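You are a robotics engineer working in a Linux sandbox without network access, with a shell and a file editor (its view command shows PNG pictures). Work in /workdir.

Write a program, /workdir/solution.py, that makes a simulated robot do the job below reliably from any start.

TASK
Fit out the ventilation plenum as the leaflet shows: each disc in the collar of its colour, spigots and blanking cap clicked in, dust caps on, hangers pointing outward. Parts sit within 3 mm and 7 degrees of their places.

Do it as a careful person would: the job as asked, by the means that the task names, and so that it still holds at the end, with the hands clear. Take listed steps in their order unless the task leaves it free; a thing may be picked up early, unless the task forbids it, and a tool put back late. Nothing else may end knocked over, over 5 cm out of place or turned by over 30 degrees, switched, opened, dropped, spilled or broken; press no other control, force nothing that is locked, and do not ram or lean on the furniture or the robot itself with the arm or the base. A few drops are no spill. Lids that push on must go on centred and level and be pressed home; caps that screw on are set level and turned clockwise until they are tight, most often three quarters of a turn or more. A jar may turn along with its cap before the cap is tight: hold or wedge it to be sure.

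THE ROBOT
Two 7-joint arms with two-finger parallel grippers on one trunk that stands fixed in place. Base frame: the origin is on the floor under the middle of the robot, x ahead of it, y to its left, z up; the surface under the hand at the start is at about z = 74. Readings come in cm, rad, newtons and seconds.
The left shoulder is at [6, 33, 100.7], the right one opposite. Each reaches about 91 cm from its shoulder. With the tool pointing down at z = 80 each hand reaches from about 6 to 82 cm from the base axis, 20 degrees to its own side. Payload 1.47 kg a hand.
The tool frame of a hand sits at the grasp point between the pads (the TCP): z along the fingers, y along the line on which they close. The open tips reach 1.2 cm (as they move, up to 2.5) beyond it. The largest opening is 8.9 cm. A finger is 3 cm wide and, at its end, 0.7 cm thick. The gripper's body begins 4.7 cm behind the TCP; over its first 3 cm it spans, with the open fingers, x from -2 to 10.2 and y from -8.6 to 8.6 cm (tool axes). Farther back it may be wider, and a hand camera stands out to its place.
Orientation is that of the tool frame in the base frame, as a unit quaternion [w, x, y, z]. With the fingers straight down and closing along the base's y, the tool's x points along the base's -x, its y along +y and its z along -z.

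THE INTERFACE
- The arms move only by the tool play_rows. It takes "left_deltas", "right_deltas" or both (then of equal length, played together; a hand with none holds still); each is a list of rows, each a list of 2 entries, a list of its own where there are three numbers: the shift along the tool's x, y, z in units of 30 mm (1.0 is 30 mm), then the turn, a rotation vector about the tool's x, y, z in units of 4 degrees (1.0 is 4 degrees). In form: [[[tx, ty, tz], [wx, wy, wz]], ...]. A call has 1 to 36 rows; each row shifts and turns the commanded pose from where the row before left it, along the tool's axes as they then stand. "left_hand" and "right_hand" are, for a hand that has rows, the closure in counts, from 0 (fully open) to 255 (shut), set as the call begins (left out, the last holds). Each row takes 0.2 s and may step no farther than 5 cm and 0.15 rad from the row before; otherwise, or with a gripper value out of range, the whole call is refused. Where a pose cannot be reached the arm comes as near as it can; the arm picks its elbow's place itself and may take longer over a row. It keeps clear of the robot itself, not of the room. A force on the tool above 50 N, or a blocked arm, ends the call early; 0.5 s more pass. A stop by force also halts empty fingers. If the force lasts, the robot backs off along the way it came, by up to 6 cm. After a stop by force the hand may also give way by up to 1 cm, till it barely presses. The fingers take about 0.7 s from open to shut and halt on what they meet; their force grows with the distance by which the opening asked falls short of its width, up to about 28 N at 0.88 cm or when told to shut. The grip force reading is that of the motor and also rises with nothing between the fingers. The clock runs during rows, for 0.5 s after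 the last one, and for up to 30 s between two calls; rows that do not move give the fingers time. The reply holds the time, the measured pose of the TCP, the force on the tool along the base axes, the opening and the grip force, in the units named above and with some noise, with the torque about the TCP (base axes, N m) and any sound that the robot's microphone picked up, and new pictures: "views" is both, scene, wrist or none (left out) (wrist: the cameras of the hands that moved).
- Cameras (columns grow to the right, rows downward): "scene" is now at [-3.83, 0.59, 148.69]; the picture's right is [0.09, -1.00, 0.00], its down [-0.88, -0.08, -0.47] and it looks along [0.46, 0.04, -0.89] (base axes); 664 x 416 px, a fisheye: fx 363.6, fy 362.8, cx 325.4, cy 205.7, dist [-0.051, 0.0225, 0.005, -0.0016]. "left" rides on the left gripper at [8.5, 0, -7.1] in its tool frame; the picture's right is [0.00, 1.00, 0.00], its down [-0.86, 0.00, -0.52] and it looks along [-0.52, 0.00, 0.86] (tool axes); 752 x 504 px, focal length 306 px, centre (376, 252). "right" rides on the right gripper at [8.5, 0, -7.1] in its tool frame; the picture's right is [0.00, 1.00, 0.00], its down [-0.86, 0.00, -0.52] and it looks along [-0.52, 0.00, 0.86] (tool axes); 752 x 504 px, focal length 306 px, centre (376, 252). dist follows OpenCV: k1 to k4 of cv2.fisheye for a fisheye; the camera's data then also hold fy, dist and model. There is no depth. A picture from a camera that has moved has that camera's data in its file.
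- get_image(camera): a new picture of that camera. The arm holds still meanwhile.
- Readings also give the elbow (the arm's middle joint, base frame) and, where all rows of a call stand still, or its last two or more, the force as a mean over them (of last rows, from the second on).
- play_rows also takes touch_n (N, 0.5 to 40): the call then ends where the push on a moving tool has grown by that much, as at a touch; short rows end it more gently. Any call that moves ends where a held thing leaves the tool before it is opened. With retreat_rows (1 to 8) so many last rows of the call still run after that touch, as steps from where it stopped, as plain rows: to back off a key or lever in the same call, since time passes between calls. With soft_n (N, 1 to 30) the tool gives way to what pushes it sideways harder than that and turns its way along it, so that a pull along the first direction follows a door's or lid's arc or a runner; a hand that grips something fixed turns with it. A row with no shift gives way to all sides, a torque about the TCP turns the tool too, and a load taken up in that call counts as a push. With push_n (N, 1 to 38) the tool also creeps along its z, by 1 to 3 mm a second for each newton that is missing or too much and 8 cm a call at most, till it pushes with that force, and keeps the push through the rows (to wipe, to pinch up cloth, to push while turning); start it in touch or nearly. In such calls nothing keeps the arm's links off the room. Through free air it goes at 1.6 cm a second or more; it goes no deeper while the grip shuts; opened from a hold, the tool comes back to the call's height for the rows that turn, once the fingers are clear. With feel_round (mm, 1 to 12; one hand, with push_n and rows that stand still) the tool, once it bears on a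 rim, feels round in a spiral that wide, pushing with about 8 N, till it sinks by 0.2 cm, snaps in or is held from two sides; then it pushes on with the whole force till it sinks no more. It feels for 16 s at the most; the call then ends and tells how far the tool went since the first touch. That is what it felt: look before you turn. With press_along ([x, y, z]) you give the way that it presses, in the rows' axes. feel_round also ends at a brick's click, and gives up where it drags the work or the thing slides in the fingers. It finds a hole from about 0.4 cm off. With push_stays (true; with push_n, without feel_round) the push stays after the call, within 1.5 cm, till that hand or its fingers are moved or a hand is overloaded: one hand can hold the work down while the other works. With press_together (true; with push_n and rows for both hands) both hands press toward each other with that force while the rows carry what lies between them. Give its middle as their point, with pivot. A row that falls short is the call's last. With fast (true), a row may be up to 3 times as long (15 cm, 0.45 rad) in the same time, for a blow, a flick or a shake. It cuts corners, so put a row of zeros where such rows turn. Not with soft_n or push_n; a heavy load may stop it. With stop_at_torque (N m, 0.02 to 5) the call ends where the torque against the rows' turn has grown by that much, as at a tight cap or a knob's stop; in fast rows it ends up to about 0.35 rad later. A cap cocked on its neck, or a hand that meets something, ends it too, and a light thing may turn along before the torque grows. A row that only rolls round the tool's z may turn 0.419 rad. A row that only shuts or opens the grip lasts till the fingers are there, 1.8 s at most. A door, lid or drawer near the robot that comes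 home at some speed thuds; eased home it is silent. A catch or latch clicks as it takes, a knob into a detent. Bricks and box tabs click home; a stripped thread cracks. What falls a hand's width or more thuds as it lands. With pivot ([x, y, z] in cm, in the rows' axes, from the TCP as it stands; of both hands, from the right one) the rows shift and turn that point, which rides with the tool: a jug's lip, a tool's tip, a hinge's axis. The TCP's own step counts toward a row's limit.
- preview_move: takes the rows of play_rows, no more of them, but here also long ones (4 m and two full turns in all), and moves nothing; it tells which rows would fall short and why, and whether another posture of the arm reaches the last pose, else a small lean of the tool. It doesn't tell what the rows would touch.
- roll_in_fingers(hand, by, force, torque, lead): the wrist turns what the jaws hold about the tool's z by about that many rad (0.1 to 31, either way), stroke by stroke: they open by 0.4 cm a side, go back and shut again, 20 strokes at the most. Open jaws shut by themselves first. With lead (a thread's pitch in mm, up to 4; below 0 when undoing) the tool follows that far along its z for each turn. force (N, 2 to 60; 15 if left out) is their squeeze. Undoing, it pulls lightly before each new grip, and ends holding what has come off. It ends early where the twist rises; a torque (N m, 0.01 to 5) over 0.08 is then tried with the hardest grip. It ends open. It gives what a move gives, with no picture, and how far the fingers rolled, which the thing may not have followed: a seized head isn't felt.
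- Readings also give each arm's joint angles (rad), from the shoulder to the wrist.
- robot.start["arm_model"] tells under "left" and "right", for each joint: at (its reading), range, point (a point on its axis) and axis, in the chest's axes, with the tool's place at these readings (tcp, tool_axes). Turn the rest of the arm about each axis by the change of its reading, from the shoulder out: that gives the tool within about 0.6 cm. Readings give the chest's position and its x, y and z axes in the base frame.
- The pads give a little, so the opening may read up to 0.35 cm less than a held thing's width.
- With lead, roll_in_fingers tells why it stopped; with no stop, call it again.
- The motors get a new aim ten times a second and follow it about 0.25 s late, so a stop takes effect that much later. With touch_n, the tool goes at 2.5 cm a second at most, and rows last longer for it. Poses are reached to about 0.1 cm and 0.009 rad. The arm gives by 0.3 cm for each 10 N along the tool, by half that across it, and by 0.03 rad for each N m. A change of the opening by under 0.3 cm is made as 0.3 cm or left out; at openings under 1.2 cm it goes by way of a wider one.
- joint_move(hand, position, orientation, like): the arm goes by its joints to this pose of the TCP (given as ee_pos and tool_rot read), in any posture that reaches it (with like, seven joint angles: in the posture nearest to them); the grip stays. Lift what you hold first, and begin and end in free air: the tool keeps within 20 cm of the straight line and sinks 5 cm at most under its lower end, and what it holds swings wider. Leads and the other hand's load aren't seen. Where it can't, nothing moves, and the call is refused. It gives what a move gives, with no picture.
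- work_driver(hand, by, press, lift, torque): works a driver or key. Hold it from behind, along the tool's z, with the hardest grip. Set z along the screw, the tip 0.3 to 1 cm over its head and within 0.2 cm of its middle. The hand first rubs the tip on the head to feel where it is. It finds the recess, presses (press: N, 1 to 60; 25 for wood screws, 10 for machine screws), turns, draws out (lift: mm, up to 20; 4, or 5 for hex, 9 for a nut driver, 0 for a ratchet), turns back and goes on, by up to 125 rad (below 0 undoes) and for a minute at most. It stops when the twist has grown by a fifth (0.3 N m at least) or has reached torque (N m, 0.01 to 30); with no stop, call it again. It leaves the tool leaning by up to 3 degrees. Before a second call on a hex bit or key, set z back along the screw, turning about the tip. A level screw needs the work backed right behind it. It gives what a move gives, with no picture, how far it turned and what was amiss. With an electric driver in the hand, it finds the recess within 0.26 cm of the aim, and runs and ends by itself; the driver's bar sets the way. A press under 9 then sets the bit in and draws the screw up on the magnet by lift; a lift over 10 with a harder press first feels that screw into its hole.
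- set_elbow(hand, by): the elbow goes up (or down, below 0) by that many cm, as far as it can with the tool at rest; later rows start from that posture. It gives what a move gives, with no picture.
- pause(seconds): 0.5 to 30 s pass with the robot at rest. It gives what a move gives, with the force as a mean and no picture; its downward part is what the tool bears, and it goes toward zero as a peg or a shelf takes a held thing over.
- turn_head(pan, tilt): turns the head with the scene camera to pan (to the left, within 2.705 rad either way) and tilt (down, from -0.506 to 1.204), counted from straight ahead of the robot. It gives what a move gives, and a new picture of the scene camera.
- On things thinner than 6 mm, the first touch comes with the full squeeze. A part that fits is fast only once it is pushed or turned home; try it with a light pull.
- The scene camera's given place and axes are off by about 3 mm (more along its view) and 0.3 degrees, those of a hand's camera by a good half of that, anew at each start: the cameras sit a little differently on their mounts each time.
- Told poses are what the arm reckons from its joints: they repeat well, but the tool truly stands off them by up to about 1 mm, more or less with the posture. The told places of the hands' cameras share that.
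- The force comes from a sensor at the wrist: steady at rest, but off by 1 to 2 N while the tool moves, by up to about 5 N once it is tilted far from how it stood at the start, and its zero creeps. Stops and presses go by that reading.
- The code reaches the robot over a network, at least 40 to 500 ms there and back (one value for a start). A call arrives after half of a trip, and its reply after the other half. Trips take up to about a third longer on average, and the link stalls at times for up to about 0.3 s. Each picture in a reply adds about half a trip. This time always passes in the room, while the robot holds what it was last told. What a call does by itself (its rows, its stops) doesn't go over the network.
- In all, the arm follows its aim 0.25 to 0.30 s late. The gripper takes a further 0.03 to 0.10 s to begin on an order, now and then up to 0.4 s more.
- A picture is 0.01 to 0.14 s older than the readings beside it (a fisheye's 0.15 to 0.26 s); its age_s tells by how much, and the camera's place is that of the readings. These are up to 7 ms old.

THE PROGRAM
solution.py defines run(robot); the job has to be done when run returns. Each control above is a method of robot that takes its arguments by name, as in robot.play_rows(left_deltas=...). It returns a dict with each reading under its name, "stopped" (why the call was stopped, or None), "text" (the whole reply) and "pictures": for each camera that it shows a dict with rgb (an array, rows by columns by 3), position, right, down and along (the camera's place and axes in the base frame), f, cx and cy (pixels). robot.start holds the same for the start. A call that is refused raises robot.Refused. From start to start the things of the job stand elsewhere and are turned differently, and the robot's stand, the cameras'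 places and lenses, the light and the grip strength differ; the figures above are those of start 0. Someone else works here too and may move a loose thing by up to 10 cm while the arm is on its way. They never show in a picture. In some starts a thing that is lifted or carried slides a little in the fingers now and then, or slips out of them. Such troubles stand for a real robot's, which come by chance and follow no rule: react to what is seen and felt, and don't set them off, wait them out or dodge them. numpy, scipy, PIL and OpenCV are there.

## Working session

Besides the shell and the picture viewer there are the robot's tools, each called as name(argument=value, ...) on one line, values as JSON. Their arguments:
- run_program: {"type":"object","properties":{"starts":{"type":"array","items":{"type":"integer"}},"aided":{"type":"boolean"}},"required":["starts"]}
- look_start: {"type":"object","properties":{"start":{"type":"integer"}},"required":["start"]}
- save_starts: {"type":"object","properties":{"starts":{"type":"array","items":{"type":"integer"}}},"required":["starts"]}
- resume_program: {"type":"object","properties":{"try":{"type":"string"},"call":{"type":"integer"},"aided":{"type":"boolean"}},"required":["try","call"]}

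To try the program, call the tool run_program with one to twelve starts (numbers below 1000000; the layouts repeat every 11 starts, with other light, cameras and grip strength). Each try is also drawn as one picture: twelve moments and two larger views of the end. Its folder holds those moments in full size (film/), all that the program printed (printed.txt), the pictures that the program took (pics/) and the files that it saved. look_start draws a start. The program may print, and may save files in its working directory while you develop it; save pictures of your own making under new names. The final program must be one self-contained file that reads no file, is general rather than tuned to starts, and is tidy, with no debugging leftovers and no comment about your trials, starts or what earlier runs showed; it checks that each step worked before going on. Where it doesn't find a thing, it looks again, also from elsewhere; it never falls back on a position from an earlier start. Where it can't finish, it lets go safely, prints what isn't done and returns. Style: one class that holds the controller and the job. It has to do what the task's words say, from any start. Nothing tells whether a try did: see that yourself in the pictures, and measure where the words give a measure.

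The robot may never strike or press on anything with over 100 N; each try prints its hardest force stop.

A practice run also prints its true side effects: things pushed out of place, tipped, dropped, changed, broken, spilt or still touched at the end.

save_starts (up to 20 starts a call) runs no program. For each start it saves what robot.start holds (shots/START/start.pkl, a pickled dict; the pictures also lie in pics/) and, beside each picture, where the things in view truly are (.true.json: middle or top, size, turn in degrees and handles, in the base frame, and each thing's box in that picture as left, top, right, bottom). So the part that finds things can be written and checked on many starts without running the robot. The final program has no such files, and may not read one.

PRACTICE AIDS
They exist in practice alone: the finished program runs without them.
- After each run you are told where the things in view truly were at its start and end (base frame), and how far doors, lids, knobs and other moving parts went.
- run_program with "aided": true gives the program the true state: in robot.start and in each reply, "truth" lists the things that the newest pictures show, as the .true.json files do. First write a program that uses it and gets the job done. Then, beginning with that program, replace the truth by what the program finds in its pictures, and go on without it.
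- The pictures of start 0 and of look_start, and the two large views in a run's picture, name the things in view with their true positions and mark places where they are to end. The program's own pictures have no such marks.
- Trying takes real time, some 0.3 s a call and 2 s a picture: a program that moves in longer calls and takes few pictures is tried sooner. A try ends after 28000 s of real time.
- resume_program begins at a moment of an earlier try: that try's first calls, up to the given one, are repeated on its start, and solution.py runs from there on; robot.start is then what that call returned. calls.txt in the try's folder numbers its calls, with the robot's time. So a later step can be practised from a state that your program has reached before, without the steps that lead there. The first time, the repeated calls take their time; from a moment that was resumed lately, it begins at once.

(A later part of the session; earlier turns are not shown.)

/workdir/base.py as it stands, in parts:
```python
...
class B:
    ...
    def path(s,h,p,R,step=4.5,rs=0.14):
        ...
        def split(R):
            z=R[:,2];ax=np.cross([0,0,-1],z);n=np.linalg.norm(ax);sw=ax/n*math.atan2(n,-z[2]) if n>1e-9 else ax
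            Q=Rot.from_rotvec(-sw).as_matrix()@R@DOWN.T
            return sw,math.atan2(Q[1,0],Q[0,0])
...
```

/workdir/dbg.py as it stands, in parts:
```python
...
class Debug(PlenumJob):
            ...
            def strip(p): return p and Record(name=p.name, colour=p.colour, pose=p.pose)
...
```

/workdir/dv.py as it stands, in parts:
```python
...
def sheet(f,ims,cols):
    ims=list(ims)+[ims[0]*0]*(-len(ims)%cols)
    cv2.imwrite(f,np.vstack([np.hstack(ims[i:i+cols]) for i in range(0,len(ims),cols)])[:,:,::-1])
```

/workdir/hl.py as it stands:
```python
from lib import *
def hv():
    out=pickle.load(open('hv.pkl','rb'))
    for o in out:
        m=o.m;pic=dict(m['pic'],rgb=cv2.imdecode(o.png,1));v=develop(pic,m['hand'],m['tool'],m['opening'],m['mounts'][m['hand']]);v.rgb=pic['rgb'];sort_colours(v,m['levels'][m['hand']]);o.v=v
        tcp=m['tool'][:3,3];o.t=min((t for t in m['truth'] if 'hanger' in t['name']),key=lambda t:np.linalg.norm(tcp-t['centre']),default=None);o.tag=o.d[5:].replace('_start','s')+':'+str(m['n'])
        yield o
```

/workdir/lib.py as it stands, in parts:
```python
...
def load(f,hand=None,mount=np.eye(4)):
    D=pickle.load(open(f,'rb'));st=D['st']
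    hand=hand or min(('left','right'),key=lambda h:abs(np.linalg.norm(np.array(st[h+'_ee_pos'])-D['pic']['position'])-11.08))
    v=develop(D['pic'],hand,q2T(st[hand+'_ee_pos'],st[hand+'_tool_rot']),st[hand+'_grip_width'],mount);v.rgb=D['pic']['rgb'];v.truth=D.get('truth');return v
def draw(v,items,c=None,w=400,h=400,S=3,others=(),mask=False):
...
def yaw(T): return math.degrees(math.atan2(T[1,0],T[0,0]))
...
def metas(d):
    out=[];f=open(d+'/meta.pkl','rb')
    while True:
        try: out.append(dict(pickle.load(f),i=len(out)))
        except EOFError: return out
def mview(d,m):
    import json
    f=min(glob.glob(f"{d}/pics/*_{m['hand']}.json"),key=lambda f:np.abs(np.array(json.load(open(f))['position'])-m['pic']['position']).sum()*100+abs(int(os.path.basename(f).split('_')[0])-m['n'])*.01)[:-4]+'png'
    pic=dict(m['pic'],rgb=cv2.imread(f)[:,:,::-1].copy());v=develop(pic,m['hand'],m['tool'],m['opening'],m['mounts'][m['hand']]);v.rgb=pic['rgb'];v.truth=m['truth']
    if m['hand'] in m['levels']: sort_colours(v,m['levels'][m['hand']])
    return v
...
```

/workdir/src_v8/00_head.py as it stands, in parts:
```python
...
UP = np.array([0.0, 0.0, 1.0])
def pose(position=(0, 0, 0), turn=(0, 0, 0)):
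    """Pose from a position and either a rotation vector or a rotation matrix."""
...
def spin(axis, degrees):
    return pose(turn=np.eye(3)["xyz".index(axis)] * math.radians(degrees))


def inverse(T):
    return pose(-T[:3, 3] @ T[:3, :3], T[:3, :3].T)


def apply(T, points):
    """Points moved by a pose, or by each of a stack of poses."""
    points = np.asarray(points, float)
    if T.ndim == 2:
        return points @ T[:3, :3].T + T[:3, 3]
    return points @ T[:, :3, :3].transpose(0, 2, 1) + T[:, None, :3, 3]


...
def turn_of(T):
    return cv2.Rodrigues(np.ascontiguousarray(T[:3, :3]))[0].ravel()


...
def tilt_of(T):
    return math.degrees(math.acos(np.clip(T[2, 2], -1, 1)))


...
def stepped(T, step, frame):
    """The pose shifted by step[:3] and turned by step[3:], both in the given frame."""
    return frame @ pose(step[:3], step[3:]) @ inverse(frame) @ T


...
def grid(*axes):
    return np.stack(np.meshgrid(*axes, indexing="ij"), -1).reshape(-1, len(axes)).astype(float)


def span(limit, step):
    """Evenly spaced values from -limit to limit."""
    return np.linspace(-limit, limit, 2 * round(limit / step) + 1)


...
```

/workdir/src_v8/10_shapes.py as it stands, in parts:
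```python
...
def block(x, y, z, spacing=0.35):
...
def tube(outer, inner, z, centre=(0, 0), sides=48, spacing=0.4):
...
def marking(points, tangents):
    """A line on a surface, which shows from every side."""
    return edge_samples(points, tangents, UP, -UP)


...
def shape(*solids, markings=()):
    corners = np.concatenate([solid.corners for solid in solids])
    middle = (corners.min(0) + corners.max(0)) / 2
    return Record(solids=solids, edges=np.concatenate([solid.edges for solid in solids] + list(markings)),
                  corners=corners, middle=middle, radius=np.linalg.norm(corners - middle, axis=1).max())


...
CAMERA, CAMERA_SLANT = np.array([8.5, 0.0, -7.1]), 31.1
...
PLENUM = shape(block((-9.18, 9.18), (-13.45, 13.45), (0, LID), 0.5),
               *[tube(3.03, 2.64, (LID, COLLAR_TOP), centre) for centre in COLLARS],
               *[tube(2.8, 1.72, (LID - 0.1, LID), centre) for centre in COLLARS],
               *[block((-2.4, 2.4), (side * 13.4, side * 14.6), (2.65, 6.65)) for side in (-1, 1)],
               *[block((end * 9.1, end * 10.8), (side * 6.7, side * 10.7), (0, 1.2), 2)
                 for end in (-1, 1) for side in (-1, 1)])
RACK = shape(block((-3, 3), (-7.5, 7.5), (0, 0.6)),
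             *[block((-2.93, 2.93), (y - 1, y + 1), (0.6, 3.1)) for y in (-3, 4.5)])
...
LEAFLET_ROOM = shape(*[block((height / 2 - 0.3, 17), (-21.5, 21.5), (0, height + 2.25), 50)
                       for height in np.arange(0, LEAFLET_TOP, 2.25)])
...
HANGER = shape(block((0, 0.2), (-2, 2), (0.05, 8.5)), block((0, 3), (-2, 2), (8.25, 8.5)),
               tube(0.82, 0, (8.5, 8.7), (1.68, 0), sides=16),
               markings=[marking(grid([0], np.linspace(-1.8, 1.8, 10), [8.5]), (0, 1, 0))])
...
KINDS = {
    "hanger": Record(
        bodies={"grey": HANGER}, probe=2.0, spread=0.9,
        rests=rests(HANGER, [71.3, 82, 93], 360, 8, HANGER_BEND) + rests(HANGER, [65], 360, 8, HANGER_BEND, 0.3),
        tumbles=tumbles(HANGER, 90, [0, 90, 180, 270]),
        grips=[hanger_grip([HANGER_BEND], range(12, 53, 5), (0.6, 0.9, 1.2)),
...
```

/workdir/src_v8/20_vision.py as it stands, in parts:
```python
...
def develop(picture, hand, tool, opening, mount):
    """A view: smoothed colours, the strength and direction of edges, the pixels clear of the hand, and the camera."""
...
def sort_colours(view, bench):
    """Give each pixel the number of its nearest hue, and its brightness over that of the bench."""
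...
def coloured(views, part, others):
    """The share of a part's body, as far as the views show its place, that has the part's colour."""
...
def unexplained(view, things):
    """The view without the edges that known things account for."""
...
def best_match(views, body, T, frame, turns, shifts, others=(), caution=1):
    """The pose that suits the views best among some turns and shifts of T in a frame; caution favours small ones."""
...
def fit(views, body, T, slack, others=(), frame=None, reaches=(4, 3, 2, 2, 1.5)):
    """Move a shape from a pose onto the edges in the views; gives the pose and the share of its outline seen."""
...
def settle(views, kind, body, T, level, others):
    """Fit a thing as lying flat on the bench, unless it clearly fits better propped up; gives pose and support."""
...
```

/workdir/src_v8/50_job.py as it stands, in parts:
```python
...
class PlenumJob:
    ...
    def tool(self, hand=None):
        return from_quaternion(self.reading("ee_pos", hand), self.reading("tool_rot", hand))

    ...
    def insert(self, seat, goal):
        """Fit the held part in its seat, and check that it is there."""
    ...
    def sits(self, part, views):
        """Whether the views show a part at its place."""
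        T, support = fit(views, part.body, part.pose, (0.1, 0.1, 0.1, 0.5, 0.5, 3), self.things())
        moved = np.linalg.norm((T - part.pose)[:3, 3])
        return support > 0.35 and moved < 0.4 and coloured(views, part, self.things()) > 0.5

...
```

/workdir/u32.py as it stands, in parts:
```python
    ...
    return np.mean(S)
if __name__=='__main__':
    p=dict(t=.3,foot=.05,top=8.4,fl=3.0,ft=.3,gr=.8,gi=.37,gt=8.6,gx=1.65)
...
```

```bash
cd /workdir && export OMP_NUM_THREADS=1 OPENBLAS_NUM_THREADS=1 && cat > u34.py <<'E'
from lib import *
out=[]
for d in sorted(glob.glob('runs/0[12]*')):
    if d<'runs/018' or not os.path.exists(d+'/meta.pkl') or not glob.glob(d+'/pics/*.png'): continue
    ms=metas(d);L=open(d+'/log.txt').read().splitlines()
    ns={}
    for i,l in enumerate(L):
        m=re.search(r'locate\(grey hanger \((\S+),(\S+),(\S+) ',l)
        if m and '!!' not in l: ns[int(l[:4])+1]=np.array(m.groups(),float)
    for m in ms:
        if not m['truth'] or m['stack'][-1]!='locate' or m['n'] not in ns: continue
        try: v=mview(d,m)
        except Exception as x: continue
        ok,b=cv2.imencode('.png',v.rgb)
        P=min((t[1] for t in m['things'] if t[0]=='hanger'),key=lambda T:np.linalg.norm(T[:3,3]-ns[m['n']]))
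        out.append(Record(d=d,m=m,png=b,kind='locate',P=P))
print(len(out));pickle.dump(out,open('hloc.pkl','wb'))
E
python3 u34.py
cat > u35.py <<'E'
from lib import *
import lib
def model(p):
    return shape(block((0,p['t']),(-2,2),(p['foot'],p['top'])),block((0,p['fl']),(-2,2),(p['top']-p['ft'],p['top'])),
        tube(p['gr'],p['gi'],(p['top'],p['gt']),(p['gx'],0),sides=16),markings=[marking(grid([0],np.linspace(-1.8,1.8,10),[p['top']]),(0,1,0))])
P0=dict(t=.3,foot=.12,top=8.2,fl=2.95,ft=.25,gr=.82,gi=.37,gt=8.5,gx=1.75)
def locs():
    for o in pickle.load(open('hloc.pkl','rb')):
        m=o.m;pic=dict(m['pic'],rgb=cv2.imdecode(o.png,1));v=develop(pic,m['hand'],m['tool'],m['opening'],m['mounts'][m['hand']]);v.rgb=pic['rgb'];sort_colours(v,m['levels'][m['hand']]);o.v=v
        c=apply(o.P,(1.5,0,4.25));o.t=min((t for t in m['truth'] if 'hanger' in t['name']),key=lambda t:np.linalg.norm(c-t['centre']),default=None);o.tag=o.d[5:].replace('_start','s')+':'+str(m['n'])
        if not o.t or np.linalg.norm(c-o.t['centre'])>1.5: continue
        fx=[t[1] for t in m['things'] if t[0] is None];o.others=[Record(body=b,pose=T) for b,T in zip((PLENUM,LEAFLET_ROOM,RACK),fx)]+[Record(body=list(KINDS[n].bodies.values())[0],pose=T) for n,T in m['things'] if n and np.abs(T-o.P).max()>1e-6]
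        yield o
def locate(o,body):
    views=[o.v];T=best_match(views,body,o.P,pose(apply(o.P,body.middle)),grid([0],[0],span(30,5)),grid(span(.6,.1),span(.6,.1),[0]),o.others)
    return settle(views,KINDS['hanger'],body,T,o.m['plenum'][2,3],o.others)
def err(o,T):
    e=apply(T,(1.5,0,4.25))-o.t['centre'];e=spin('z',-o.t['yaw'])[:3,:3]@e
    return np.r_[e,(yaw(T)-o.t['yaw']+180)%360-180,tilt_of(T)-o.t['tilt']]
if __name__=='__main__':
    B={'old':HANGER,'new':model(P0),'nohole':model({**P0,'gi':0}),'ft.3 fl3':model({**P0,'ft':.3,'fl':3})};E={k:[] for k in B};flat=[]
    for o in locs():
        flat.append(o.t['tilt']==71);s=o.tag+f" {o.t['tilt']}"
        for k,b in B.items():
            T,sup=locate(o,b);E[k].append(np.r_[err(o,T),sup]);s+=f" | {np.round(E[k][-1],1 if 0 else 2)}" if k in('old','new') else ''
        if not flat[-1] or abs(E['new'][-1][4])>1: print(s)
    flat=np.array(flat)
    for k in B:
        e=np.array(E[k]);print(k,flat.sum(),'mean',e[flat].mean(0),'sd',e[flat].std(0),'tilt>1.5',(abs(e[flat,4])>1.5).sum(),'| propped',(~flat).sum(),np.median(abs(e[~flat]),0))
E
time python3 u35.py
```

```text
142
018s3:35 67 | [-0.49  0.07 -0.31  0.3   4.3   0.67] | [-0.03  0.06 -0.02 -0.45 -0.34  0.75]
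018s3:73 90 | [  -0.29    0.03   -0.16 -141.7    -2.31    0.69] | [ -0.02   0.     0.04 -96.06  -0.04   0.69]
018s3:98 90 | [ -0.27  -0.03  -0.22 113.66  -0.88   0.63] | [  0.02  -0.03  -0.17 114.05  -0.44   0.67]
018s3:111 71 | [-0.87 -0.01  0.61 58.73 15.82  0.7 ] | [-0.65  0.    0.77 94.21 19.25  0.68]
018s3:152 90 | [ -0.3    0.03  -0.12 176.78  -1.04   0.74] | [  0.03   0.03  -0.02 178.12  -0.29   0.74]
018s4:86 90 | [-0.25  0.09  0.14 -2.57  6.43  0.62] | [ -0.01   0.07   0.12 -15.25   4.65   0.49]
018s6:50 82 | [-0.35 -0.08  0.23 12.41 -0.9   0.76] | [-0.02 -0.08 -0.06  9.2  -0.28  0.77]
018s6:61 71 | [-0.26  0.1  -0.04 -0.37  0.3   0.78] | [-0.1   0.11  0.19  1.36 -2.4   0.84]
019s11:52 71 | [-0.2  -0.09 -0.   -0.08  0.3   0.64] | [ 0.16 -0.1  -0.19 -0.63  1.01  0.78]
019s11:92 90 | [ -0.17  -0.03   0.1  125.53  -1.03   0.55] | [ 0.18 -0.01 -0.23 33.94  3.51  0.55]
019s15:79 90 | [  -0.31    0.19   -0.18 -144.93   -2.41    0.71] | [-0.11  0.16  0.06 49.72  1.49  0.72]
019s15:92 71 | [-0.25  0.08 -0.08  0.12  0.3   0.77] | [0.08 0.08 0.   0.13 4.73 0.85]
019s15:114 71 | [-0.25 -0.18 -0.09  0.5   0.3   0.81] | [-0.13 -0.19  0.24 -0.37  2.35  0.83]
019s15:162 90 | [  -0.33    0.02   -0.09 -176.17   -1.5     0.64] | [ -0.02   0.03   0.   169.25  -0.75   0.64]
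019s15:173 90 | [-0.44 -0.07  0.31 -5.11  3.63  0.59] | [-0.16 -0.08  0.3  -5.06  5.08  0.67]
019s18:88 71 | [-0.18 -0.14 -0.1  -0.14  0.3   0.64] | [ 0.15 -0.14 -0.11 -0.65 -1.48  0.71]
020s14:45 67 | [-0.17 -0.16 -0.3   0.41  4.3   0.78] | [ 0.16 -0.15 -0.27  0.48  4.3   0.81]
020s16:35 75 | [-0.05  0.06  0.06  0.83 -1.32  0.64] | [-0.04  0.06  0.03  0.59 -0.05  0.66]
020s17:73 82 | [-0.4  -0.01  0.1  11.66  0.62  0.79] | [-0.13 -0.01  0.18 14.27  2.11  0.83]
020s17:82 71 | [-0.32  0.03 -0.05 -0.09  0.3   0.6 ] | [ 0.03  0.03 -0.19  0.46 -2.19  0.7 ]
026s31:47 71 | [-0.36  0.01 -0.08 -0.16  0.3   0.75] | [ 0.06 -0.02 -0.17 -1.51 -1.78  0.86]
026s32:35 93 | [ 0.18 -0.09 -0.07  6.17  5.72  0.83] | [  0.03  -0.11   0.11 -23.72  -1.74   0.85]
026s32:61 94 | [ 0.2   0.1  -0.08 62.52 -3.03  0.63] | [-0.03  0.07  0.07  6.15  0.07  0.7 ]
026s34:71 71 | [-0.35  0.03 -0.18 -0.22  0.3   0.6 ] | [ 0.    0.02 -0.1  -1.13 -1.94  0.67]
026s35:51 71 | [ -0.94   0.07   0.65 -18.38  15.89   0.41] | [  -0.78    0.07    0.6  -163.51   19.66    0.52]
027s36:46 67 | [-0.17  0.03 -0.43  0.28  4.3   0.77] | [ 0.15  0.03 -0.39  0.25  4.3   0.85]
027s38:35 75 | [ 0.01  0.01  0.07  1.46 -1.4   0.62] | [ 0.05  0.    0.07  0.02 -0.35  0.64]
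027s39:77 82 | [-0.28 -0.07  0.09 -6.47 -1.92  0.73] | [ 0.03 -0.03  0.02  3.89 -1.76  0.74]
027s43:36 93 | [ 0.17 -0.16 -0.04  0.84  5.52  0.83] | [  0.04  -0.18   0.13 -36.59  -1.46   0.84]
027s43:74 90 | [  -0.35   -0.08   -0.16 -152.52   -0.94    0.66] | [  -0.     -0.08    0.05 -105.83   -0.08    0.68]
027s43:89 90 | [-0.41 -0.15  0.18 39.05  2.05  0.61] | [-0.11 -0.07 -0.09 48.21  1.66  0.75]
027s43:103 90 | [ -0.38  -0.12  -0.12 177.91  -1.7    0.63] | [-0.08 -0.11  0.01 45.63  0.14  0.63]
027s43:120 71 | [-0.35  0.02 -0.04  0.33 -2.47  0.63] | [-0.14  0.02 -0.07 -0.2  -1.73  0.68]
027s43:135 94 | [ 0.03  0.06 -0.   -7.61 -0.93  0.61] | [  0.03   0.03   0.07 -24.81  -0.53   0.69]
027s43:146 71 | [-0.49  0.1  -0.09  0.52  0.3   0.59] | [-0.15  0.11 -0.11  0.98 -1.86  0.7 ]
old 118 mean [-0.24 -0.01 -0.07  0.5  -0.1   0.67] sd [0.14 0.08 0.15 5.79 2.51 0.08] tilt>1.5 24 | propped 23 [ 0.28  0.07  0.12 11.66  1.92  0.66]
new 118 mean [-0.   -0.01  0.01 -0.84  0.55  0.71] sd [ 0.12  0.07  0.12 17.45  2.58  0.07] tilt>1.5 10 | propped 23 [ 0.03  0.06  0.07 23.72  0.75  0.7 ]
nohole 118 mean [-0.   -0.01  0.01 -0.54  0.59  0.72] sd [ 0.12  0.07  0.13 14.73  2.61  0.07] tilt>1.5 11 | propped 23 [ 0.05  0.07  0.07 16.87  0.73  0.71]
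ft.3 fl3 118 mean [-0.02 -0.01  0.07  0.33  0.72  0.7 ] sd [ 0.13  0.07  0.14 15.48  3.    0.08] tilt>1.5 10 | propped 23 [ 0.04  0.06  0.09 13.89  0.69  0.69]
real	0m30.821s
user	0m29.340s
sys	0m1.183s
```

```bash
cd /workdir && export OMP_NUM_THREADS=1 OPENBLAS_NUM_THREADS=1 && cat > u36.py <<'E'
from hl import *
from u35 import model,P0
B=model(P0)
O=[o for o in hv() if o.t and o.kind=='held']
def true_T(o,tilt): return pose(o.t['centre'])@spin('z',o.t['yaw'])@spin('y',tilt)@pose((-1.5,0,-4.25))
for o in O:
    r=[]
    for sg in (1,-1):
        T,s=fit([o.v],B,true_T(o,sg*o.t['tilt']),(0.03,0.03,0.03,.2,.2,.2),reaches=(3,2,1.5));r.append((s,sg,T))
    s,sg,T=max(r,key=lambda x:x[0]);o.T=true_T(o,sg*o.t['tilt']);o.flip=o.m['held'][1][0,3]<0
def measure(view,body,T0,caution,tilts=span(12,3),slack=None):
    sight=view.tool@pose(1.5*UP)@spin('y',-CAMERA_SLANT-3)
    T=best_match([view],body,T0,sight,grid([0],tilts,[0]),grid(span(1.2,.1),[0],span(.9,.3)),caution=caution)
    T,s=fit([view],body,T,slack or (0.2,0.01,1/caution**2,0.1,0.3,0.3),frame=sight)
    return (T if s>.33 else T0),s
def err(o,T):
    D=inverse(o.T)@T;return np.r_[D[0,3],D[2,3],math.degrees(turn_of(D)[1])]
def perturb(o,tilt,dx,dz):
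    return stepped(o.T,np.r_[dx,0,dz,0,math.radians(tilt),0],o.v.tool@pose(1.5*UP))
if __name__=='__main__':
    rng=np.random.default_rng(0)
    V={'prior':lambda o,T:(T,0),'c10':lambda o,T:measure(o.v,B,T,10),'c3':lambda o,T:measure(o.v,B,T,3),
     'c10 s1':lambda o,T:measure(o.v,B,T,10,slack=(.2,.01,.01,.1,1,.3)),'c10 t1':lambda o,T:measure(o.v,B,T,10,tilts=span(12,1))}
    for case,sd in (('none',(0,0,0)),('small',(1.2,.08,.08)),('slid',(4,.3,.3))):
        ps=[(o,perturb(o,*rng.normal(0,1,3)*sd)) for o in O if o.t['tilt']<10 for _ in range(1+(case!='none'))]
        for k,f in V.items():
            R=[f(o,T) for o,T in ps];e=np.array([err(o,r[0]) for (o,_),r in zip(ps,R)]);fl=np.array([o.flip for o,_ in ps]);s=np.array([r[1] for r in R])
            print(case,k.ljust(8),*[f"| mean {e[m].mean(0)} rms {np.sqrt((e[m]**2).mean(0))} >.25: {(abs(e[m,0])>.25).mean():.2f} sup {s[m].min():.2f} {s[m].mean():.2f}" for m in (~fl,fl)])
E
time python3 u36.py
```

```text
none prior    | mean [0. 0. 0.] rms [0. 0. 0.] >.25: 0.00 sup 0.00 0.00 | mean [-0. -0.  0.] rms [0. 0. 0.] >.25: 0.00 sup 0.00 0.00
none c10      | mean [0.   0.   0.04] rms [0.06 0.07 0.26] >.25: 0.02 sup 0.45 0.63 | mean [ 0.07  0.   -0.39] rms [0.14 0.01 1.07] >.25: 0.12 sup 0.58 0.73
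none c3       | mean [0.   0.01 0.29] rms [0.11 0.08 0.87] >.25: 0.06 sup 0.45 0.62 | mean [ 0.09 -0.09 -0.5 ] rms [0.43 0.11 2.91] >.25: 0.50 sup 0.63 0.74
none c10 s1   | mean [-0.01  0.    0.12] rms [0.09 0.07 0.67] >.25: 0.02 sup 0.43 0.62 | mean [ 0.06  0.   -0.29] rms [0.13 0.01 0.99] >.25: 0.12 sup 0.57 0.73
none c10 t1   | mean [ 0.    0.   -0.04] rms [0.07 0.07 0.56] >.25: 0.00 sup 0.45 0.63 | mean [ 0.03  0.01 -0.13] rms [0.13 0.01 0.9 ] >.25: 0.00 sup 0.64 0.74
small prior    | mean [-0.    0.01  0.04] rms [0.17 0.08 1.21] >.25: 0.13 sup 0.00 0.00 | mean [-0.01  0.04 -0.03] rms [0.16 0.08 1.35] >.25: 0.12 sup 0.00 0.00
small c10      | mean [0.   0.01 0.07] rms [0.14 0.07 1.03] >.25: 0.06 sup 0.44 0.60 | mean [ 0.07  0.03 -0.32] rms [0.21 0.1  1.43] >.25: 0.12 sup 0.64 0.73
small c3       | mean [-0.01  0.02  0.55] rms [0.15 0.09 1.63] >.25: 0.07 sup 0.43 0.62 | mean [ 0.02 -0.07 -0.  ] rms [0.43 0.15 2.89] >.25: 0.44 sup 0.62 0.74
small c10 s1   | mean [-0.01  0.01  0.19] rms [0.11 0.08 1.  ] >.25: 0.03 sup 0.44 0.61 | mean [ 0.05  0.03 -0.22] rms [0.2  0.1  1.39] >.25: 0.25 sup 0.63 0.73
small c10 t1   | mean [-0.01  0.01  0.15] rms [0.12 0.08 1.  ] >.25: 0.05 sup 0.44 0.61 | mean [ 0.05  0.03 -0.22] rms [0.23 0.1  1.59] >.25: 0.19 sup 0.64 0.74
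slid prior    | mean [ 0.15 -0.01 -0.92] rms [0.53 0.31 3.5 ] >.25: 0.62 sup 0.00 0.00 | mean [ 0.19  0.25 -0.7 ] rms [0.61 0.35 4.15] >.25: 0.56 sup 0.00 0.00
slid c10      | mean [0.09 0.03 0.04] rms [0.29 0.14 2.27] >.25: 0.24 sup 0.28 0.58 | mean [ 0.2   0.09 -1.18] rms [0.53 0.18 3.52] >.25: 0.50 sup 0.51 0.71
slid c3       | mean [-0.03  0.03  0.96] rms [0.18 0.11 2.19] >.25: 0.17 sup 0.39 0.62 | mean [ 0.26 -0.08 -1.7 ] rms [0.57 0.16 3.82] >.25: 0.50 sup 0.55 0.74
slid c10 s1   | mean [0.04 0.04 0.46] rms [0.27 0.15 2.31] >.25: 0.19 sup 0.29 0.59 | mean [ 0.19  0.08 -1.13] rms [0.49 0.18 3.25] >.25: 0.50 sup 0.49 0.69
slid c10 t1   | mean [ 0.08  0.03 -0.07] rms [0.3  0.14 2.21] >.25: 0.28 sup 0.28 0.58 | mean [ 0.2   0.09 -1.19] rms [0.5  0.18 3.31] >.25: 0.50 sup 0.52 0.70
real	0m22.656s
user	0m21.307s
sys	0m0.866s
```

```bash
cd /workdir && export OMP_NUM_THREADS=1 OPENBLAS_NUM_THREADS=1 && cat > u37.py <<'E'
from u36 import *
def measure2(view,body,T0,caution,tilts,step,slack=None):
    sight=view.tool@pose(1.5*UP)@spin('y',-CAMERA_SLANT-3)
    T=best_match([view],body,T0,sight,grid([0],tilts,[0]),grid(span(1.2,step),[0],span(.9,.3)),caution=caution)
    T,s=fit([view],body,T,slack or (0.2,0.01,1/caution**2,0.1,0.3,0.3),frame=sight)
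    return (T if s>.33 else T0),s
rng=np.random.default_rng(0)
V={'prior':lambda o,T:(T,0),'c10':lambda o,T:measure2(o.v,B,T,10,span(12,3),.1),'c10 .05':lambda o,T:measure2(o.v,B,T,10,span(12,3),.05),'c10 .05 t2':lambda o,T:measure2(o.v,B,T,10,span(12,2),.05),
 'c3 w':lambda o,T:measure2(o.v,B,T,3,span(30,3),.05),'c5 w':lambda o,T:measure2(o.v,B,T,5,span(30,3),.05)}
for case,sd in (('none',(0,0,0)),('small',(1.2,.08,.08)),('slid',(4,.3,.3)),('turned',(15,.2,.2))):
    ps=[(o,perturb(o,*rng.normal(0,1,3)*sd)) for o in O if o.t['tilt']<10 for _ in range(1+3*o.flip*(case!='none'))]
    for k,f in V.items():
        R=[f(o,T) for o,T in ps];e=np.array([err(o,r[0]) for (o,_),r in zip(ps,R)]);fl=np.array([o.flip for o,_ in ps]);s=np.array([r[1] for r in R])
        print(case,k.ljust(10),*[f"| mean {e[m].mean(0)} rms {np.sqrt((e[m]**2).mean(0))} >.25: {(abs(e[m,0])>.25).mean():.2f} sup {s[m].min():.2f} {s[m].mean():.2f}" for m in (~fl,fl)])
o=[o for o in O if o.t['tilt']>10][0]
for k,f in V.items():
    T,s=f(o,o.v.tool@o.m['held'][1]@pose((0,0,.1)));print(k,err(o,T),s)
E
time python3 u37.py
```

```text
none prior      | mean [0. 0. 0.] rms [0. 0. 0.] >.25: 0.00 sup 0.00 0.00 | mean [-0. -0.  0.] rms [0. 0. 0.] >.25: 0.00 sup 0.00 0.00
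none c10        | mean [0.   0.   0.04] rms [0.06 0.07 0.26] >.25: 0.02 sup 0.45 0.63 | mean [ 0.07  0.   -0.39] rms [0.14 0.01 1.07] >.25: 0.12 sup 0.58 0.73
none c10 .05    | mean [ 0.    0.   -0.02] rms [0.06 0.07 0.45] >.25: 0.02 sup 0.45 0.63 | mean [ 0.03  0.   -0.1 ] rms [0.07 0.01 0.21] >.25: 0.00 sup 0.65 0.74
none c10 .05 t2 | mean [ 0.   -0.   -0.03] rms [0.07 0.06 0.57] >.25: 0.02 sup 0.45 0.63 | mean [ 0.03  0.   -0.1 ] rms [0.07 0.01 0.21] >.25: 0.00 sup 0.65 0.74
none c3 w       | mean [0.  0.  0.3] rms [0.11 0.07 0.89] >.25: 0.04 sup 0.45 0.63 | mean [ 0.15 -0.11 -0.88] rms [0.37 0.17 2.27] >.25: 0.12 sup 0.64 0.75
none c5 w       | mean [0.   0.   0.13] rms [0.08 0.07 0.46] >.25: 0.02 sup 0.45 0.63 | mean [ 0.03 -0.02 -0.09] rms [0.07 0.02 0.2 ] >.25: 0.00 sup 0.63 0.74
small prior      | mean [-0.    0.02 -0.  ] rms [0.18 0.08 1.35] >.25: 0.17 sup 0.00 0.00 | mean [ 0.01  0.01 -0.17] rms [0.16 0.08 1.29] >.25: 0.06 sup 0.00 0.00
small c10        | mean [-0.01  0.02  0.08] rms [0.11 0.08 0.93] >.25: 0.02 sup 0.47 0.61 | mean [ 0.1  -0.02 -0.55] rms [0.32 0.11 2.12] >.25: 0.19 sup 0.48 0.73
small c10 .05    | mean [-0.    0.02  0.07] rms [0.11 0.08 0.93] >.25: 0.02 sup 0.44 0.60 | mean [ 0.1  -0.   -0.54] rms [0.31 0.09 2.07] >.25: 0.19 sup 0.48 0.73
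small c10 .05 t2 | mean [0.   0.01 0.04] rms [0.11 0.06 1.  ] >.25: 0.02 sup 0.43 0.61 | mean [ 0.07  0.01 -0.39] rms [0.23 0.08 1.47] >.25: 0.12 sup 0.56 0.73
small c3 w       | mean [-0.02  0.03  0.36] rms [0.16 0.11 1.79] >.25: 0.06 sup 0.42 0.63 | mean [ 0.22 -0.13 -1.38] rms [0.51 0.2  3.3 ] >.25: 0.31 sup 0.63 0.76
small c5 w       | mean [0.02 0.01 0.17] rms [0.12 0.07 1.12] >.25: 0.02 sup 0.44 0.62 | mean [ 0.17 -0.05 -1.05] rms [0.41 0.13 2.71] >.25: 0.25 sup 0.63 0.74
slid prior      | mean [-0.06 -0.02 -0.15] rms [0.56 0.35 3.01] >.25: 0.62 sup 0.00 0.00 | mean [-0.04 -0.01  0.39] rms [0.58 0.29 3.87] >.25: 0.66 sup 0.00 0.00
slid c10        | mean [-0.01  0.02  0.26] rms [0.34 0.09 2.22] >.25: 0.21 sup 0.24 0.58 | mean [ 0.12 -0.06 -0.69] rms [0.56 0.24 3.71] >.25: 0.62 sup 0.36 0.70
slid c10 .05    | mean [-0.01  0.02  0.2 ] rms [0.35 0.1  2.17] >.25: 0.23 sup 0.24 0.58 | mean [ 0.1  -0.03 -0.5 ] rms [0.56 0.26 3.73] >.25: 0.62 sup 0.35 0.69
slid c10 .05 t2 | mean [-0.02  0.02  0.06] rms [0.3 0.1 2. ] >.25: 0.23 sup 0.34 0.58 | mean [ 0.06 -0.04 -0.25] rms [0.52 0.26 3.55] >.25: 0.62 sup 0.40 0.69
slid c3 w       | mean [-0.05  0.04  1.01] rms [0.25 0.1  2.49] >.25: 0.13 sup 0.34 0.61 | mean [ 0.22 -0.14 -1.36] rms [0.84 0.25 5.75] >.25: 0.72 sup 0.62 0.76
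slid c5 w       | mean [-0.    0.02  0.58] rms [0.23 0.09 1.8 ] >.25: 0.17 sup 0.44 0.61 | mean [ 0.2  -0.12 -1.26] rms [0.58 0.22 3.86] >.25: 0.59 sup 0.60 0.74
turned prior      | mean [ 0.62  0.12 -4.76] rms [ 1.76  0.33 14.35] >.25: 0.81 sup 0.00 0.00 | mean [-0.1   0.16  0.64] rms [ 1.49  0.32 11.49] >.25: 0.81 sup 0.00 0.00
turned c10        | mean [ 0.52  0.13 -3.82] rms [ 1.59  0.31 13.14] >.25: 0.53 sup 0.05 0.45 | mean [0.02 0.1  0.14] rms [ 1.47  0.28 10.67] >.25: 0.81 sup 0.24 0.62
turned c10 .05    | mean [ 0.51  0.14 -3.75] rms [ 1.6   0.31 13.14] >.25: 0.53 sup 0.05 0.45 | mean [0.04 0.1  0.09] rms [ 1.46  0.28 10.65] >.25: 0.78 sup 0.24 0.62
turned c10 .05 t2 | mean [ 0.5   0.14 -3.58] rms [ 1.59  0.31 13.14] >.25: 0.49 sup 0.05 0.45 | mean [ 0.08  0.12 -0.21] rms [ 1.41  0.3  10.27] >.25: 0.78 sup 0.24 0.63
turned c3 w       | mean [-0.03  0.03  0.83] rms [0.18 0.11 2.67] >.25: 0.09 sup 0.40 0.60 | mean [ 0.47 -0.14 -3.06] rms [1.14 0.26 7.86] >.25: 0.69 sup 0.58 0.74
turned c5 w       | mean [ 0.17  0.05 -0.71] rms [0.79 0.19 6.69] >.25: 0.13 sup 0.08 0.59 | mean [ 0.43 -0.06 -2.83] rms [1.18 0.2  8.22] >.25: 0.69 sup 0.53 0.71
prior [  3.34   0.11 -23.42] 0
c10 [  3.8    0.03 -24.71] 0.6376660789242575
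c10 .05 [  3.8    0.03 -24.71] 0.6376660789242575
c10 .05 t2 [  3.76   0.33 -25.42] 0.5720580370296815
c3 w [  4.03   0.1  -26.41] 0.5878916879307796
c5 w [  4.02   0.11 -26.41] 0.58850429069474
real	0m39.571s
user	0m38.534s
sys	0m0.884s
```

```bash
cd /workdir && export OMP_NUM_THREADS=1 OPENBLAS_NUM_THREADS=1 && cat > u38.py <<'E'
import re,glob,sys,numpy as np,collections
R=collections.defaultdict(list)
for f in sorted(glob.glob('runs/*/log.txt')):
    if f[5:8]<sys.argv[1]: continue
    name=None
    for l in open(f):
        s=l[12:].strip()
        if s.startswith('insert('): name=re.search('hanger|disc|blanking|spigot|dust',s)[0];home=None
        if not name: continue
        if s.startswith('= line_up'):
            m=re.search(r'\((\S+),(\S+),(\S+) y\S+ t(\S+)\)',s);home=np.array(m.groups()[:3],float);first=None
        elif s.startswith('. play') and home is not None:
            m=re.search(r'> (\w) \[(.*?)\] F\[(.*?)\]',s);p=np.array(m[2].split(),float);h=p[2]-home[2]
            if 'touch_n' in s and first is None: first=h;R[name,'first touch'].append(h)
        elif s.startswith('= enter') and home is not None: R[name,'enter',s.split()[2]].append(h)
        elif s.startswith('= press_home') and home is not None: R[name,'home',s.split()[2]].append(h)
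for k in sorted(R): a=np.sort(R[k]);print(k,len(a),np.round(a[:4],1),np.round(np.median(a),2),np.round(a[-6:],1))
E
python3 u38.py 018
```

```text
('blanking', 'enter', 'True') 26 [0. 0. 0. 0.] 0.08 [0.1 0.1 0.1 0.1 0.2 0.5]
('blanking', 'first touch') 26 [0. 0. 0. 0.] 0.08 [0.1 0.1 0.1 0.1 0.2 0.6]
('blanking', 'home', 'True') 26 [-0.1 -0.1 -0.1 -0.1] -0.05 [-0.  -0.   0.   0.   0.   0.2]
('disc', 'enter', 'True') 134 [-0.3 -0.3 -0.2 -0.2] 0.0 [0.1 0.1 0.1 0.2 0.3 0.5]
('disc', 'first touch') 134 [-0.3 -0.2 -0.2 -0.1] 0.0 [0.9 1.  1.  1.  1.1 1.1]
('disc', 'home', 'True') 134 [-0.3 -0.3 -0.2 -0.2] -0.01 [0.1 0.1 0.1 0.2 0.2 0.5]
('dust', 'enter', 'True') 130 [-0.1 -0.1 -0.1 -0.1] 0.01 [0.1 0.3 0.3 0.3 0.4 0.5]
('dust', 'first touch') 130 [-0.1 -0.1 -0.1 -0. ] 0.02 [0.9 0.9 0.9 0.9 0.9 1. ]
('dust', 'home', 'True') 130 [-0.1 -0.1 -0.1 -0.1] 0.0 [0.1 0.2 0.3 0.3 0.4 0.4]
('hanger', 'enter', 'False') 1 [3.4] 3.35 [3.4]
('hanger', 'enter', 'True') 55 [-0.3 -0.3 -0.3 -0.3] -0.16 [1.2 1.2 1.2 1.3 1.5 2.4]
('hanger', 'first touch') 56 [-0.3 -0.3 -0.3 -0.3] 0.57 [3.5 3.5 3.7 3.9 4.1 4.3]
('hanger', 'home', 'True') 55 [-2.  -1.  -0.9 -0.5] -0.17 [0.5 0.6 0.6 0.8 1.2 2.4]
('spigot', 'enter', 'True') 131 [-0.2 -0.1 -0.  -0. ] 0.1 [0.2 0.2 0.2 0.2 0.2 0.2]
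('spigot', 'first touch') 131 [-0.2 -0.1 -0.  -0. ] 0.1 [0.5 0.5 0.5 0.5 0.6 0.7]
('spigot', 'home', 'True') 131 [-0.5 -0.5 -0.5 -0.5] -0.26 [-0.1 -0.1 -0.1 -0.1 -0.1 -0. ]
```

```bash
cd /workdir && export OMP_NUM_THREADS=1 OPENBLAS_NUM_THREADS=1 && cat > u39.py <<'E'
from hl import *
from u35 import model,P0
B=model(P0);ims=[];R=[]
for o in hv():
    if o.kind!='sits': continue
    Pl=o.m['plenum'];pl=Record(body=PLENUM,pose=Pl)
    side=1 if (o.m['tool'][1,3]>Pl[1,3]) else -1
    if o.tag[:6]=='027s43' and o.m['n']<70: side=1
    for sd in (side,-side):
        seat=Pl@pose((0,13.85*sd,2.95))@spin('z',90*sd)
        there=any('hanger' in t['name'] and np.linalg.norm(apply(seat,(1.5,0,4.25))-t['centre'])<1 for t in o.m['truth'])
        part=Record(body=B,pose=seat,colour='grey');row=[]
        for v in (o.v,unexplained(o.v,[pl])):
            T,s=fit([v],B,seat,(.1,.1,.1,.5,.5,3),[pl]);row+=[s,np.linalg.norm((T-seat)[:3,3])]
        T2,s2=fit([v],B,seat,(.1,.1,.1,1,1,1),[pl]);row+=[s2,np.linalg.norm((T2-seat)[:3,3])]
        row.append(coloured([o.v],part,[pl]));R.append((there,sd==side,o.tag,row))
        if sd==side and (not there or row[2]<.48) and len(ims)<12:
            im=draw(v,[(B,T)],w=420,h=420,S=3,others=[pl]);cv2.putText(im,o.tag+f' {row[2]:.2f}',(3,14),0,.5,(255,255,0),1);ims.append(im)
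for there in (1,0):
  for near in (1,0):
    a=np.array([r[3] for r in R if r[0]==there and r[1]==near]);print(there,near,len(a),'min',a.min(0),'p10',np.percentile(a,10,axis=0),'med',np.median(a,0),'max',a.max(0))
for r in R:
    if not r[0] and r[1]: print(r[2],np.round(r[3],2))
sheet('v/a.png',ims,4)
E
python3 u39.py
```

```text
1 1 53 min [0.26 0.04 0.26 0.04 0.25 0.02 0.74] p10 [0.34 0.08 0.33 0.08 0.34 0.06 0.77] med [0.42 0.14 0.41 0.14 0.41 0.12 0.93] max [0.82 0.22 0.74 0.22 0.67 0.27 1.  ]
1 0 25 min [0. 0. 0. 0. 0. 0. 0.] p10 [0. 0. 0. 0. 0. 0. 0.] med [0. 0. 0. 0. 0. 0. 0.] max [0. 0. 0. 0. 0. 0. 0.]
0 1 5 min [0.05 0.03 0.05 0.03 0.05 0.01 0.03] p10 [0.07 0.04 0.06 0.05 0.06 0.01 0.05] med [0.2  0.06 0.07 0.1  0.07 0.04 0.42] max [0.35 0.26 0.28 0.11 0.28 0.09 0.75]
0 0 33 min [0. 0. 0. 0. 0. 0. 0.] p10 [0. 0. 0. 0. 0. 0. 0.] med [0. 0. 0. 0. 0. 0. 0.] max [0.06 0.02 0.06 0.02 0.05 0.01 0.07]
027s38:56 [0.35 0.14 0.28 0.11 0.28 0.05 0.51]
027s43:58 [0.05 0.03 0.05 0.03 0.05 0.02 0.03]
027s43:61 [0.21 0.26 0.07 0.07 0.07 0.04 0.1 ]
027s43:63 [0.2  0.06 0.13 0.1  0.11 0.09 0.42]
027s43:65 [0.1  0.04 0.07 0.1  0.07 0.01 0.75]
```

View /workdir/v/a.png

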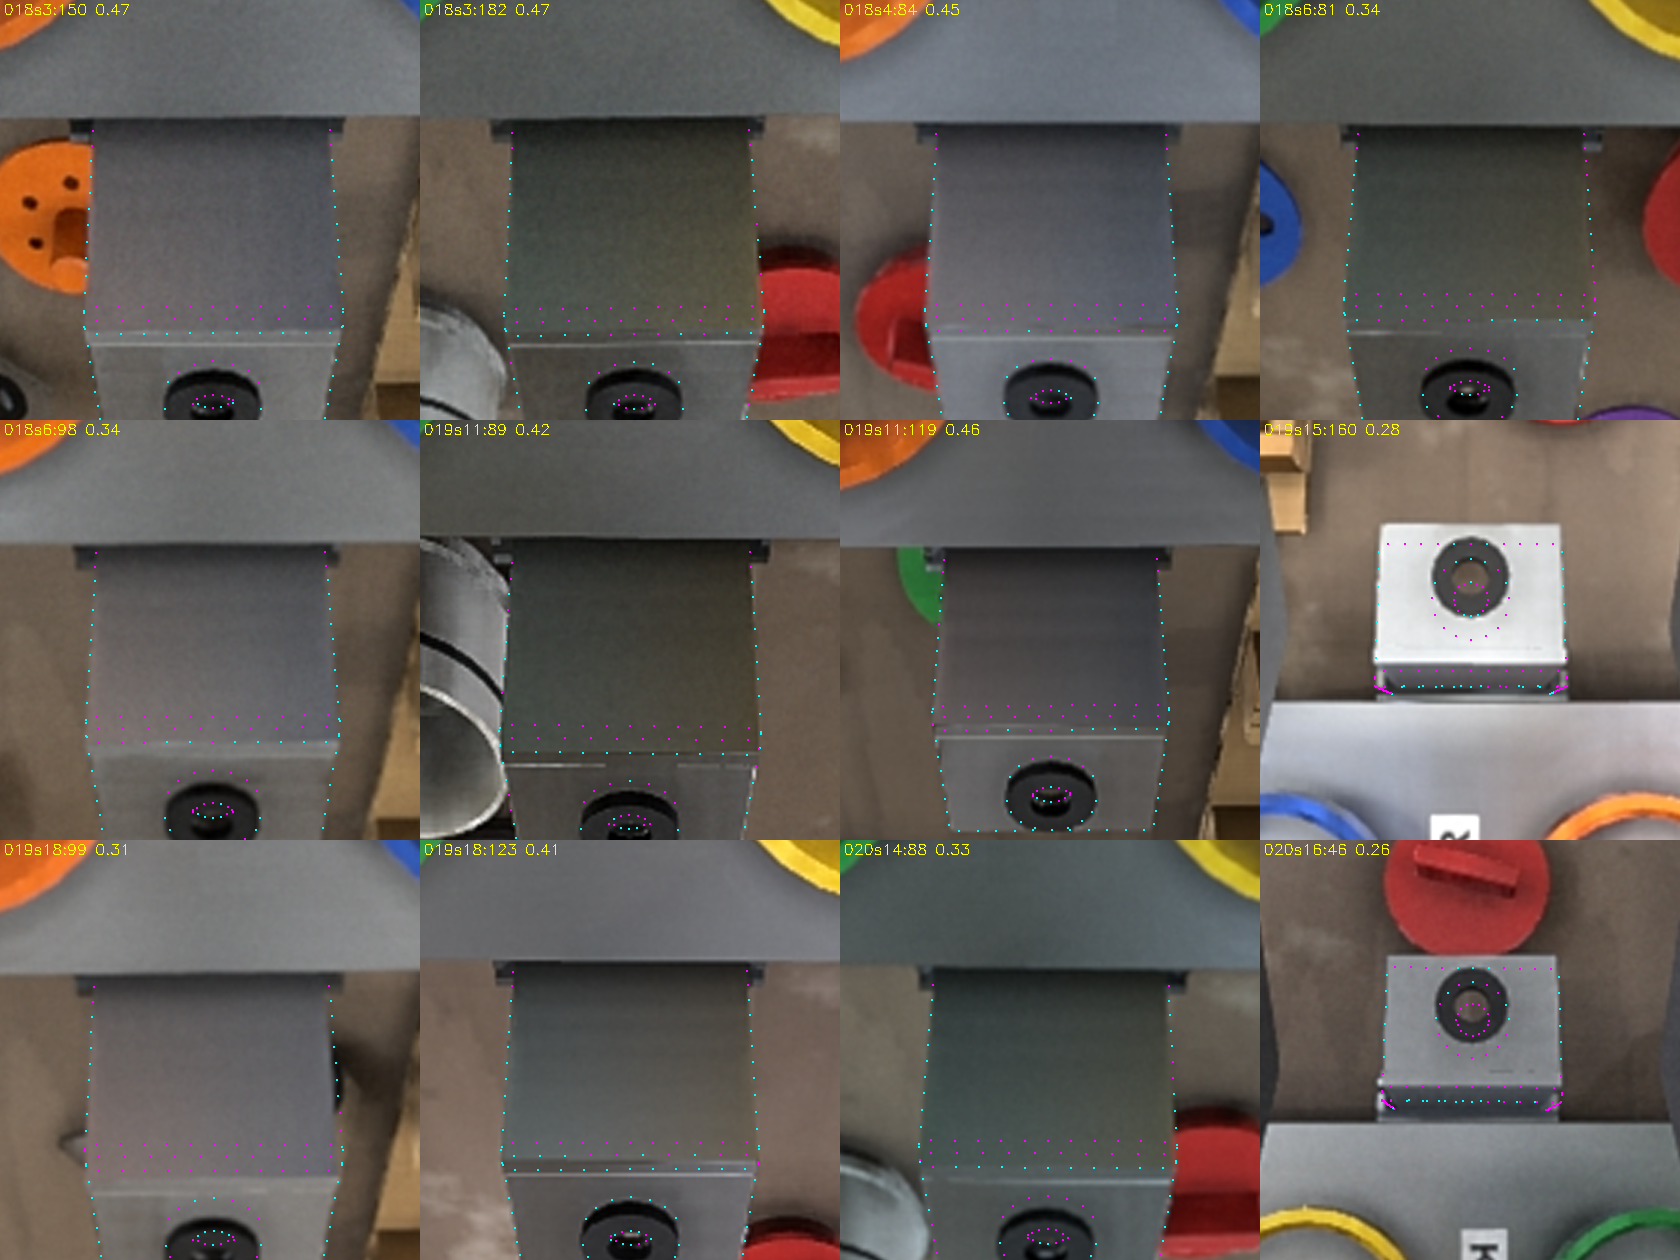

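```bash
cd /workdir && export OMP_NUM_THREADS=1 OPENBLAS_NUM_THREADS=1 && cat > u40.py <<'E'
from hl import *
def model(gi=.37,x0=.1):
    return shape(block((0,.3),(-2,2),(.12,8.2)),block((x0,2.95),(-2,2),(7.95,8.2)),
        tube(.82,gi,(8.2,8.5),(1.75,0),sides=16),markings=[marking(grid([0],np.linspace(-1.8,1.8,10),[8.2]),(0,1,0))])
R=[]
for o in hv():
    if o.kind!='sits': continue
    Pl=o.m['plenum'];pl=Record(body=PLENUM,pose=Pl)
    sd=1 if (o.m['tool'][1,3]>Pl[1,3]) else -1
    if o.tag[:6]=='027s43' and o.m['n']<70: sd=1
    seat=Pl@pose((0,13.85*sd,2.95))@spin('z',90*sd)
    there=any('hanger' in t['name'] and np.linalg.norm(apply(seat,(1.5,0,4.25))-t['centre'])<1 for t in o.m['truth'])
    row=[]
    for B in (model(),model(0)):
      for v in (o.v,unexplained(o.v,[pl])):
        T=best_match([v],B,seat,seat,grid([0],span(3,1),[0]),np.zeros((1,3)),[pl])
        T,s=fit([v],B,T,(.1,.1,.1,.5,.5,3),[pl]);row+=[s,np.linalg.norm((T-seat)[:3,3])]
    R.append((there,o.tag,row))
for there in (1,0):
    a=np.array([r[2] for r in R if r[0]==there]);print(there,len(a),'min',a.min(0),'p10',np.percentile(a,10,axis=0),'med',np.median(a,0),'max',a.max(0))
for r in R:
    if not r[0]: print(r[1],np.round(r[2],2))
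E
python3 u40.py
cat > u41.py <<'E'
import re,glob,sys,numpy as np,collections
R=collections.defaultdict(list)
for f in sorted(glob.glob('runs/*/log.txt')):
    if f[5:8]<sys.argv[1]: continue
    L=open(f).read().splitlines()
    for i,l in enumerate(L):
        s=l[12:].strip()
        if s.startswith('sits('):
            name=re.search('hanger|disc|blanking|spigot|dust',s)[0];n=s[-3]
            try:
                sup=float(L[i+1].split('sup ')[1]);m=re.search(r'err \[(.*)\] yaw.* col (\S+)',L[i+3]);ok=np.linalg.norm(np.array(m[1].split(),float))<.5
            except Exception: continue
            R[name,n,bool(ok)].append((sup,float(m[2])))
for k in sorted(R): a=np.sort(R[k],0);print(k,len(a),'sup',a[:5,0],np.median(a[:,0]),a[-1,0],'col',a[:4,1],a[-1,1])
E
python3 u41.py 018
```

```text
1 53 min [0.38 0.02 0.38 0.02 0.4  0.02 0.4  0.02] p10 [0.59 0.05 0.57 0.04 0.6  0.03 0.59 0.03] med [0.65 0.09 0.63 0.09 0.66 0.09 0.64 0.09] max [0.77 0.2  0.71 0.2  0.78 0.2  0.71 0.2 ]
0 5 min [0.06 0.03 0.05 0.04 0.07 0.02 0.06 0.02] p10 [0.09 0.03 0.06 0.04 0.11 0.04 0.07 0.02] med [0.3  0.06 0.11 0.07 0.36 0.07 0.12 0.05] max [0.36 0.14 0.3  0.15 0.39 0.16 0.33 0.15]
027s38:56 [0.3  0.03 0.22 0.05 0.36 0.09 0.22 0.03]
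027s43:58 [0.06 0.04 0.05 0.04 0.07 0.02 0.07 0.02]
027s43:61 [0.15 0.08 0.07 0.09 0.18 0.07 0.06 0.07]
027s43:63 [0.36 0.06 0.11 0.07 0.39 0.07 0.12 0.05]
027s43:65 [0.33 0.14 0.3  0.15 0.36 0.16 0.33 0.15]
('blanking', '1', True) 26 sup [0.63 0.65 0.65 0.65 0.65] 0.675 0.74 col [0.96 0.98 0.98 0.98] 1.0
('disc', '1', True) 134 sup [0.58 0.59 0.6  0.6  0.63] 0.72 0.78 col [0.6  0.68 0.74 0.77] 1.0
('dust', '1', True) 117 sup [0.66 0.67 0.69 0.69 0.69] 0.74 0.8 col [0.96 0.97 0.97 0.97] 1.0
('hanger', '1', False) 2 sup [0.06 0.38] 0.22 0.38 col [0.03 0.6 ] 0.6
('hanger', '1', True) 53 sup [0.4  0.4  0.41 0.42 0.42] 0.51 0.74 col [0.71 0.72 0.73 0.73] 1.0
('hanger', '3', False) 1 sup [0.16] 0.16 0.16 col [0.45] 0.45
('spigot', '1', False) 52 sup [0.51 0.63 0.64 0.65 0.66] 0.7 0.79 col [0.65 0.66 0.66 0.68] 0.93
('spigot', '1', True) 79 sup [0.63 0.63 0.64 0.64 0.65] 0.7 0.76 col [0.63 0.65 0.65 0.65] 1.0
```

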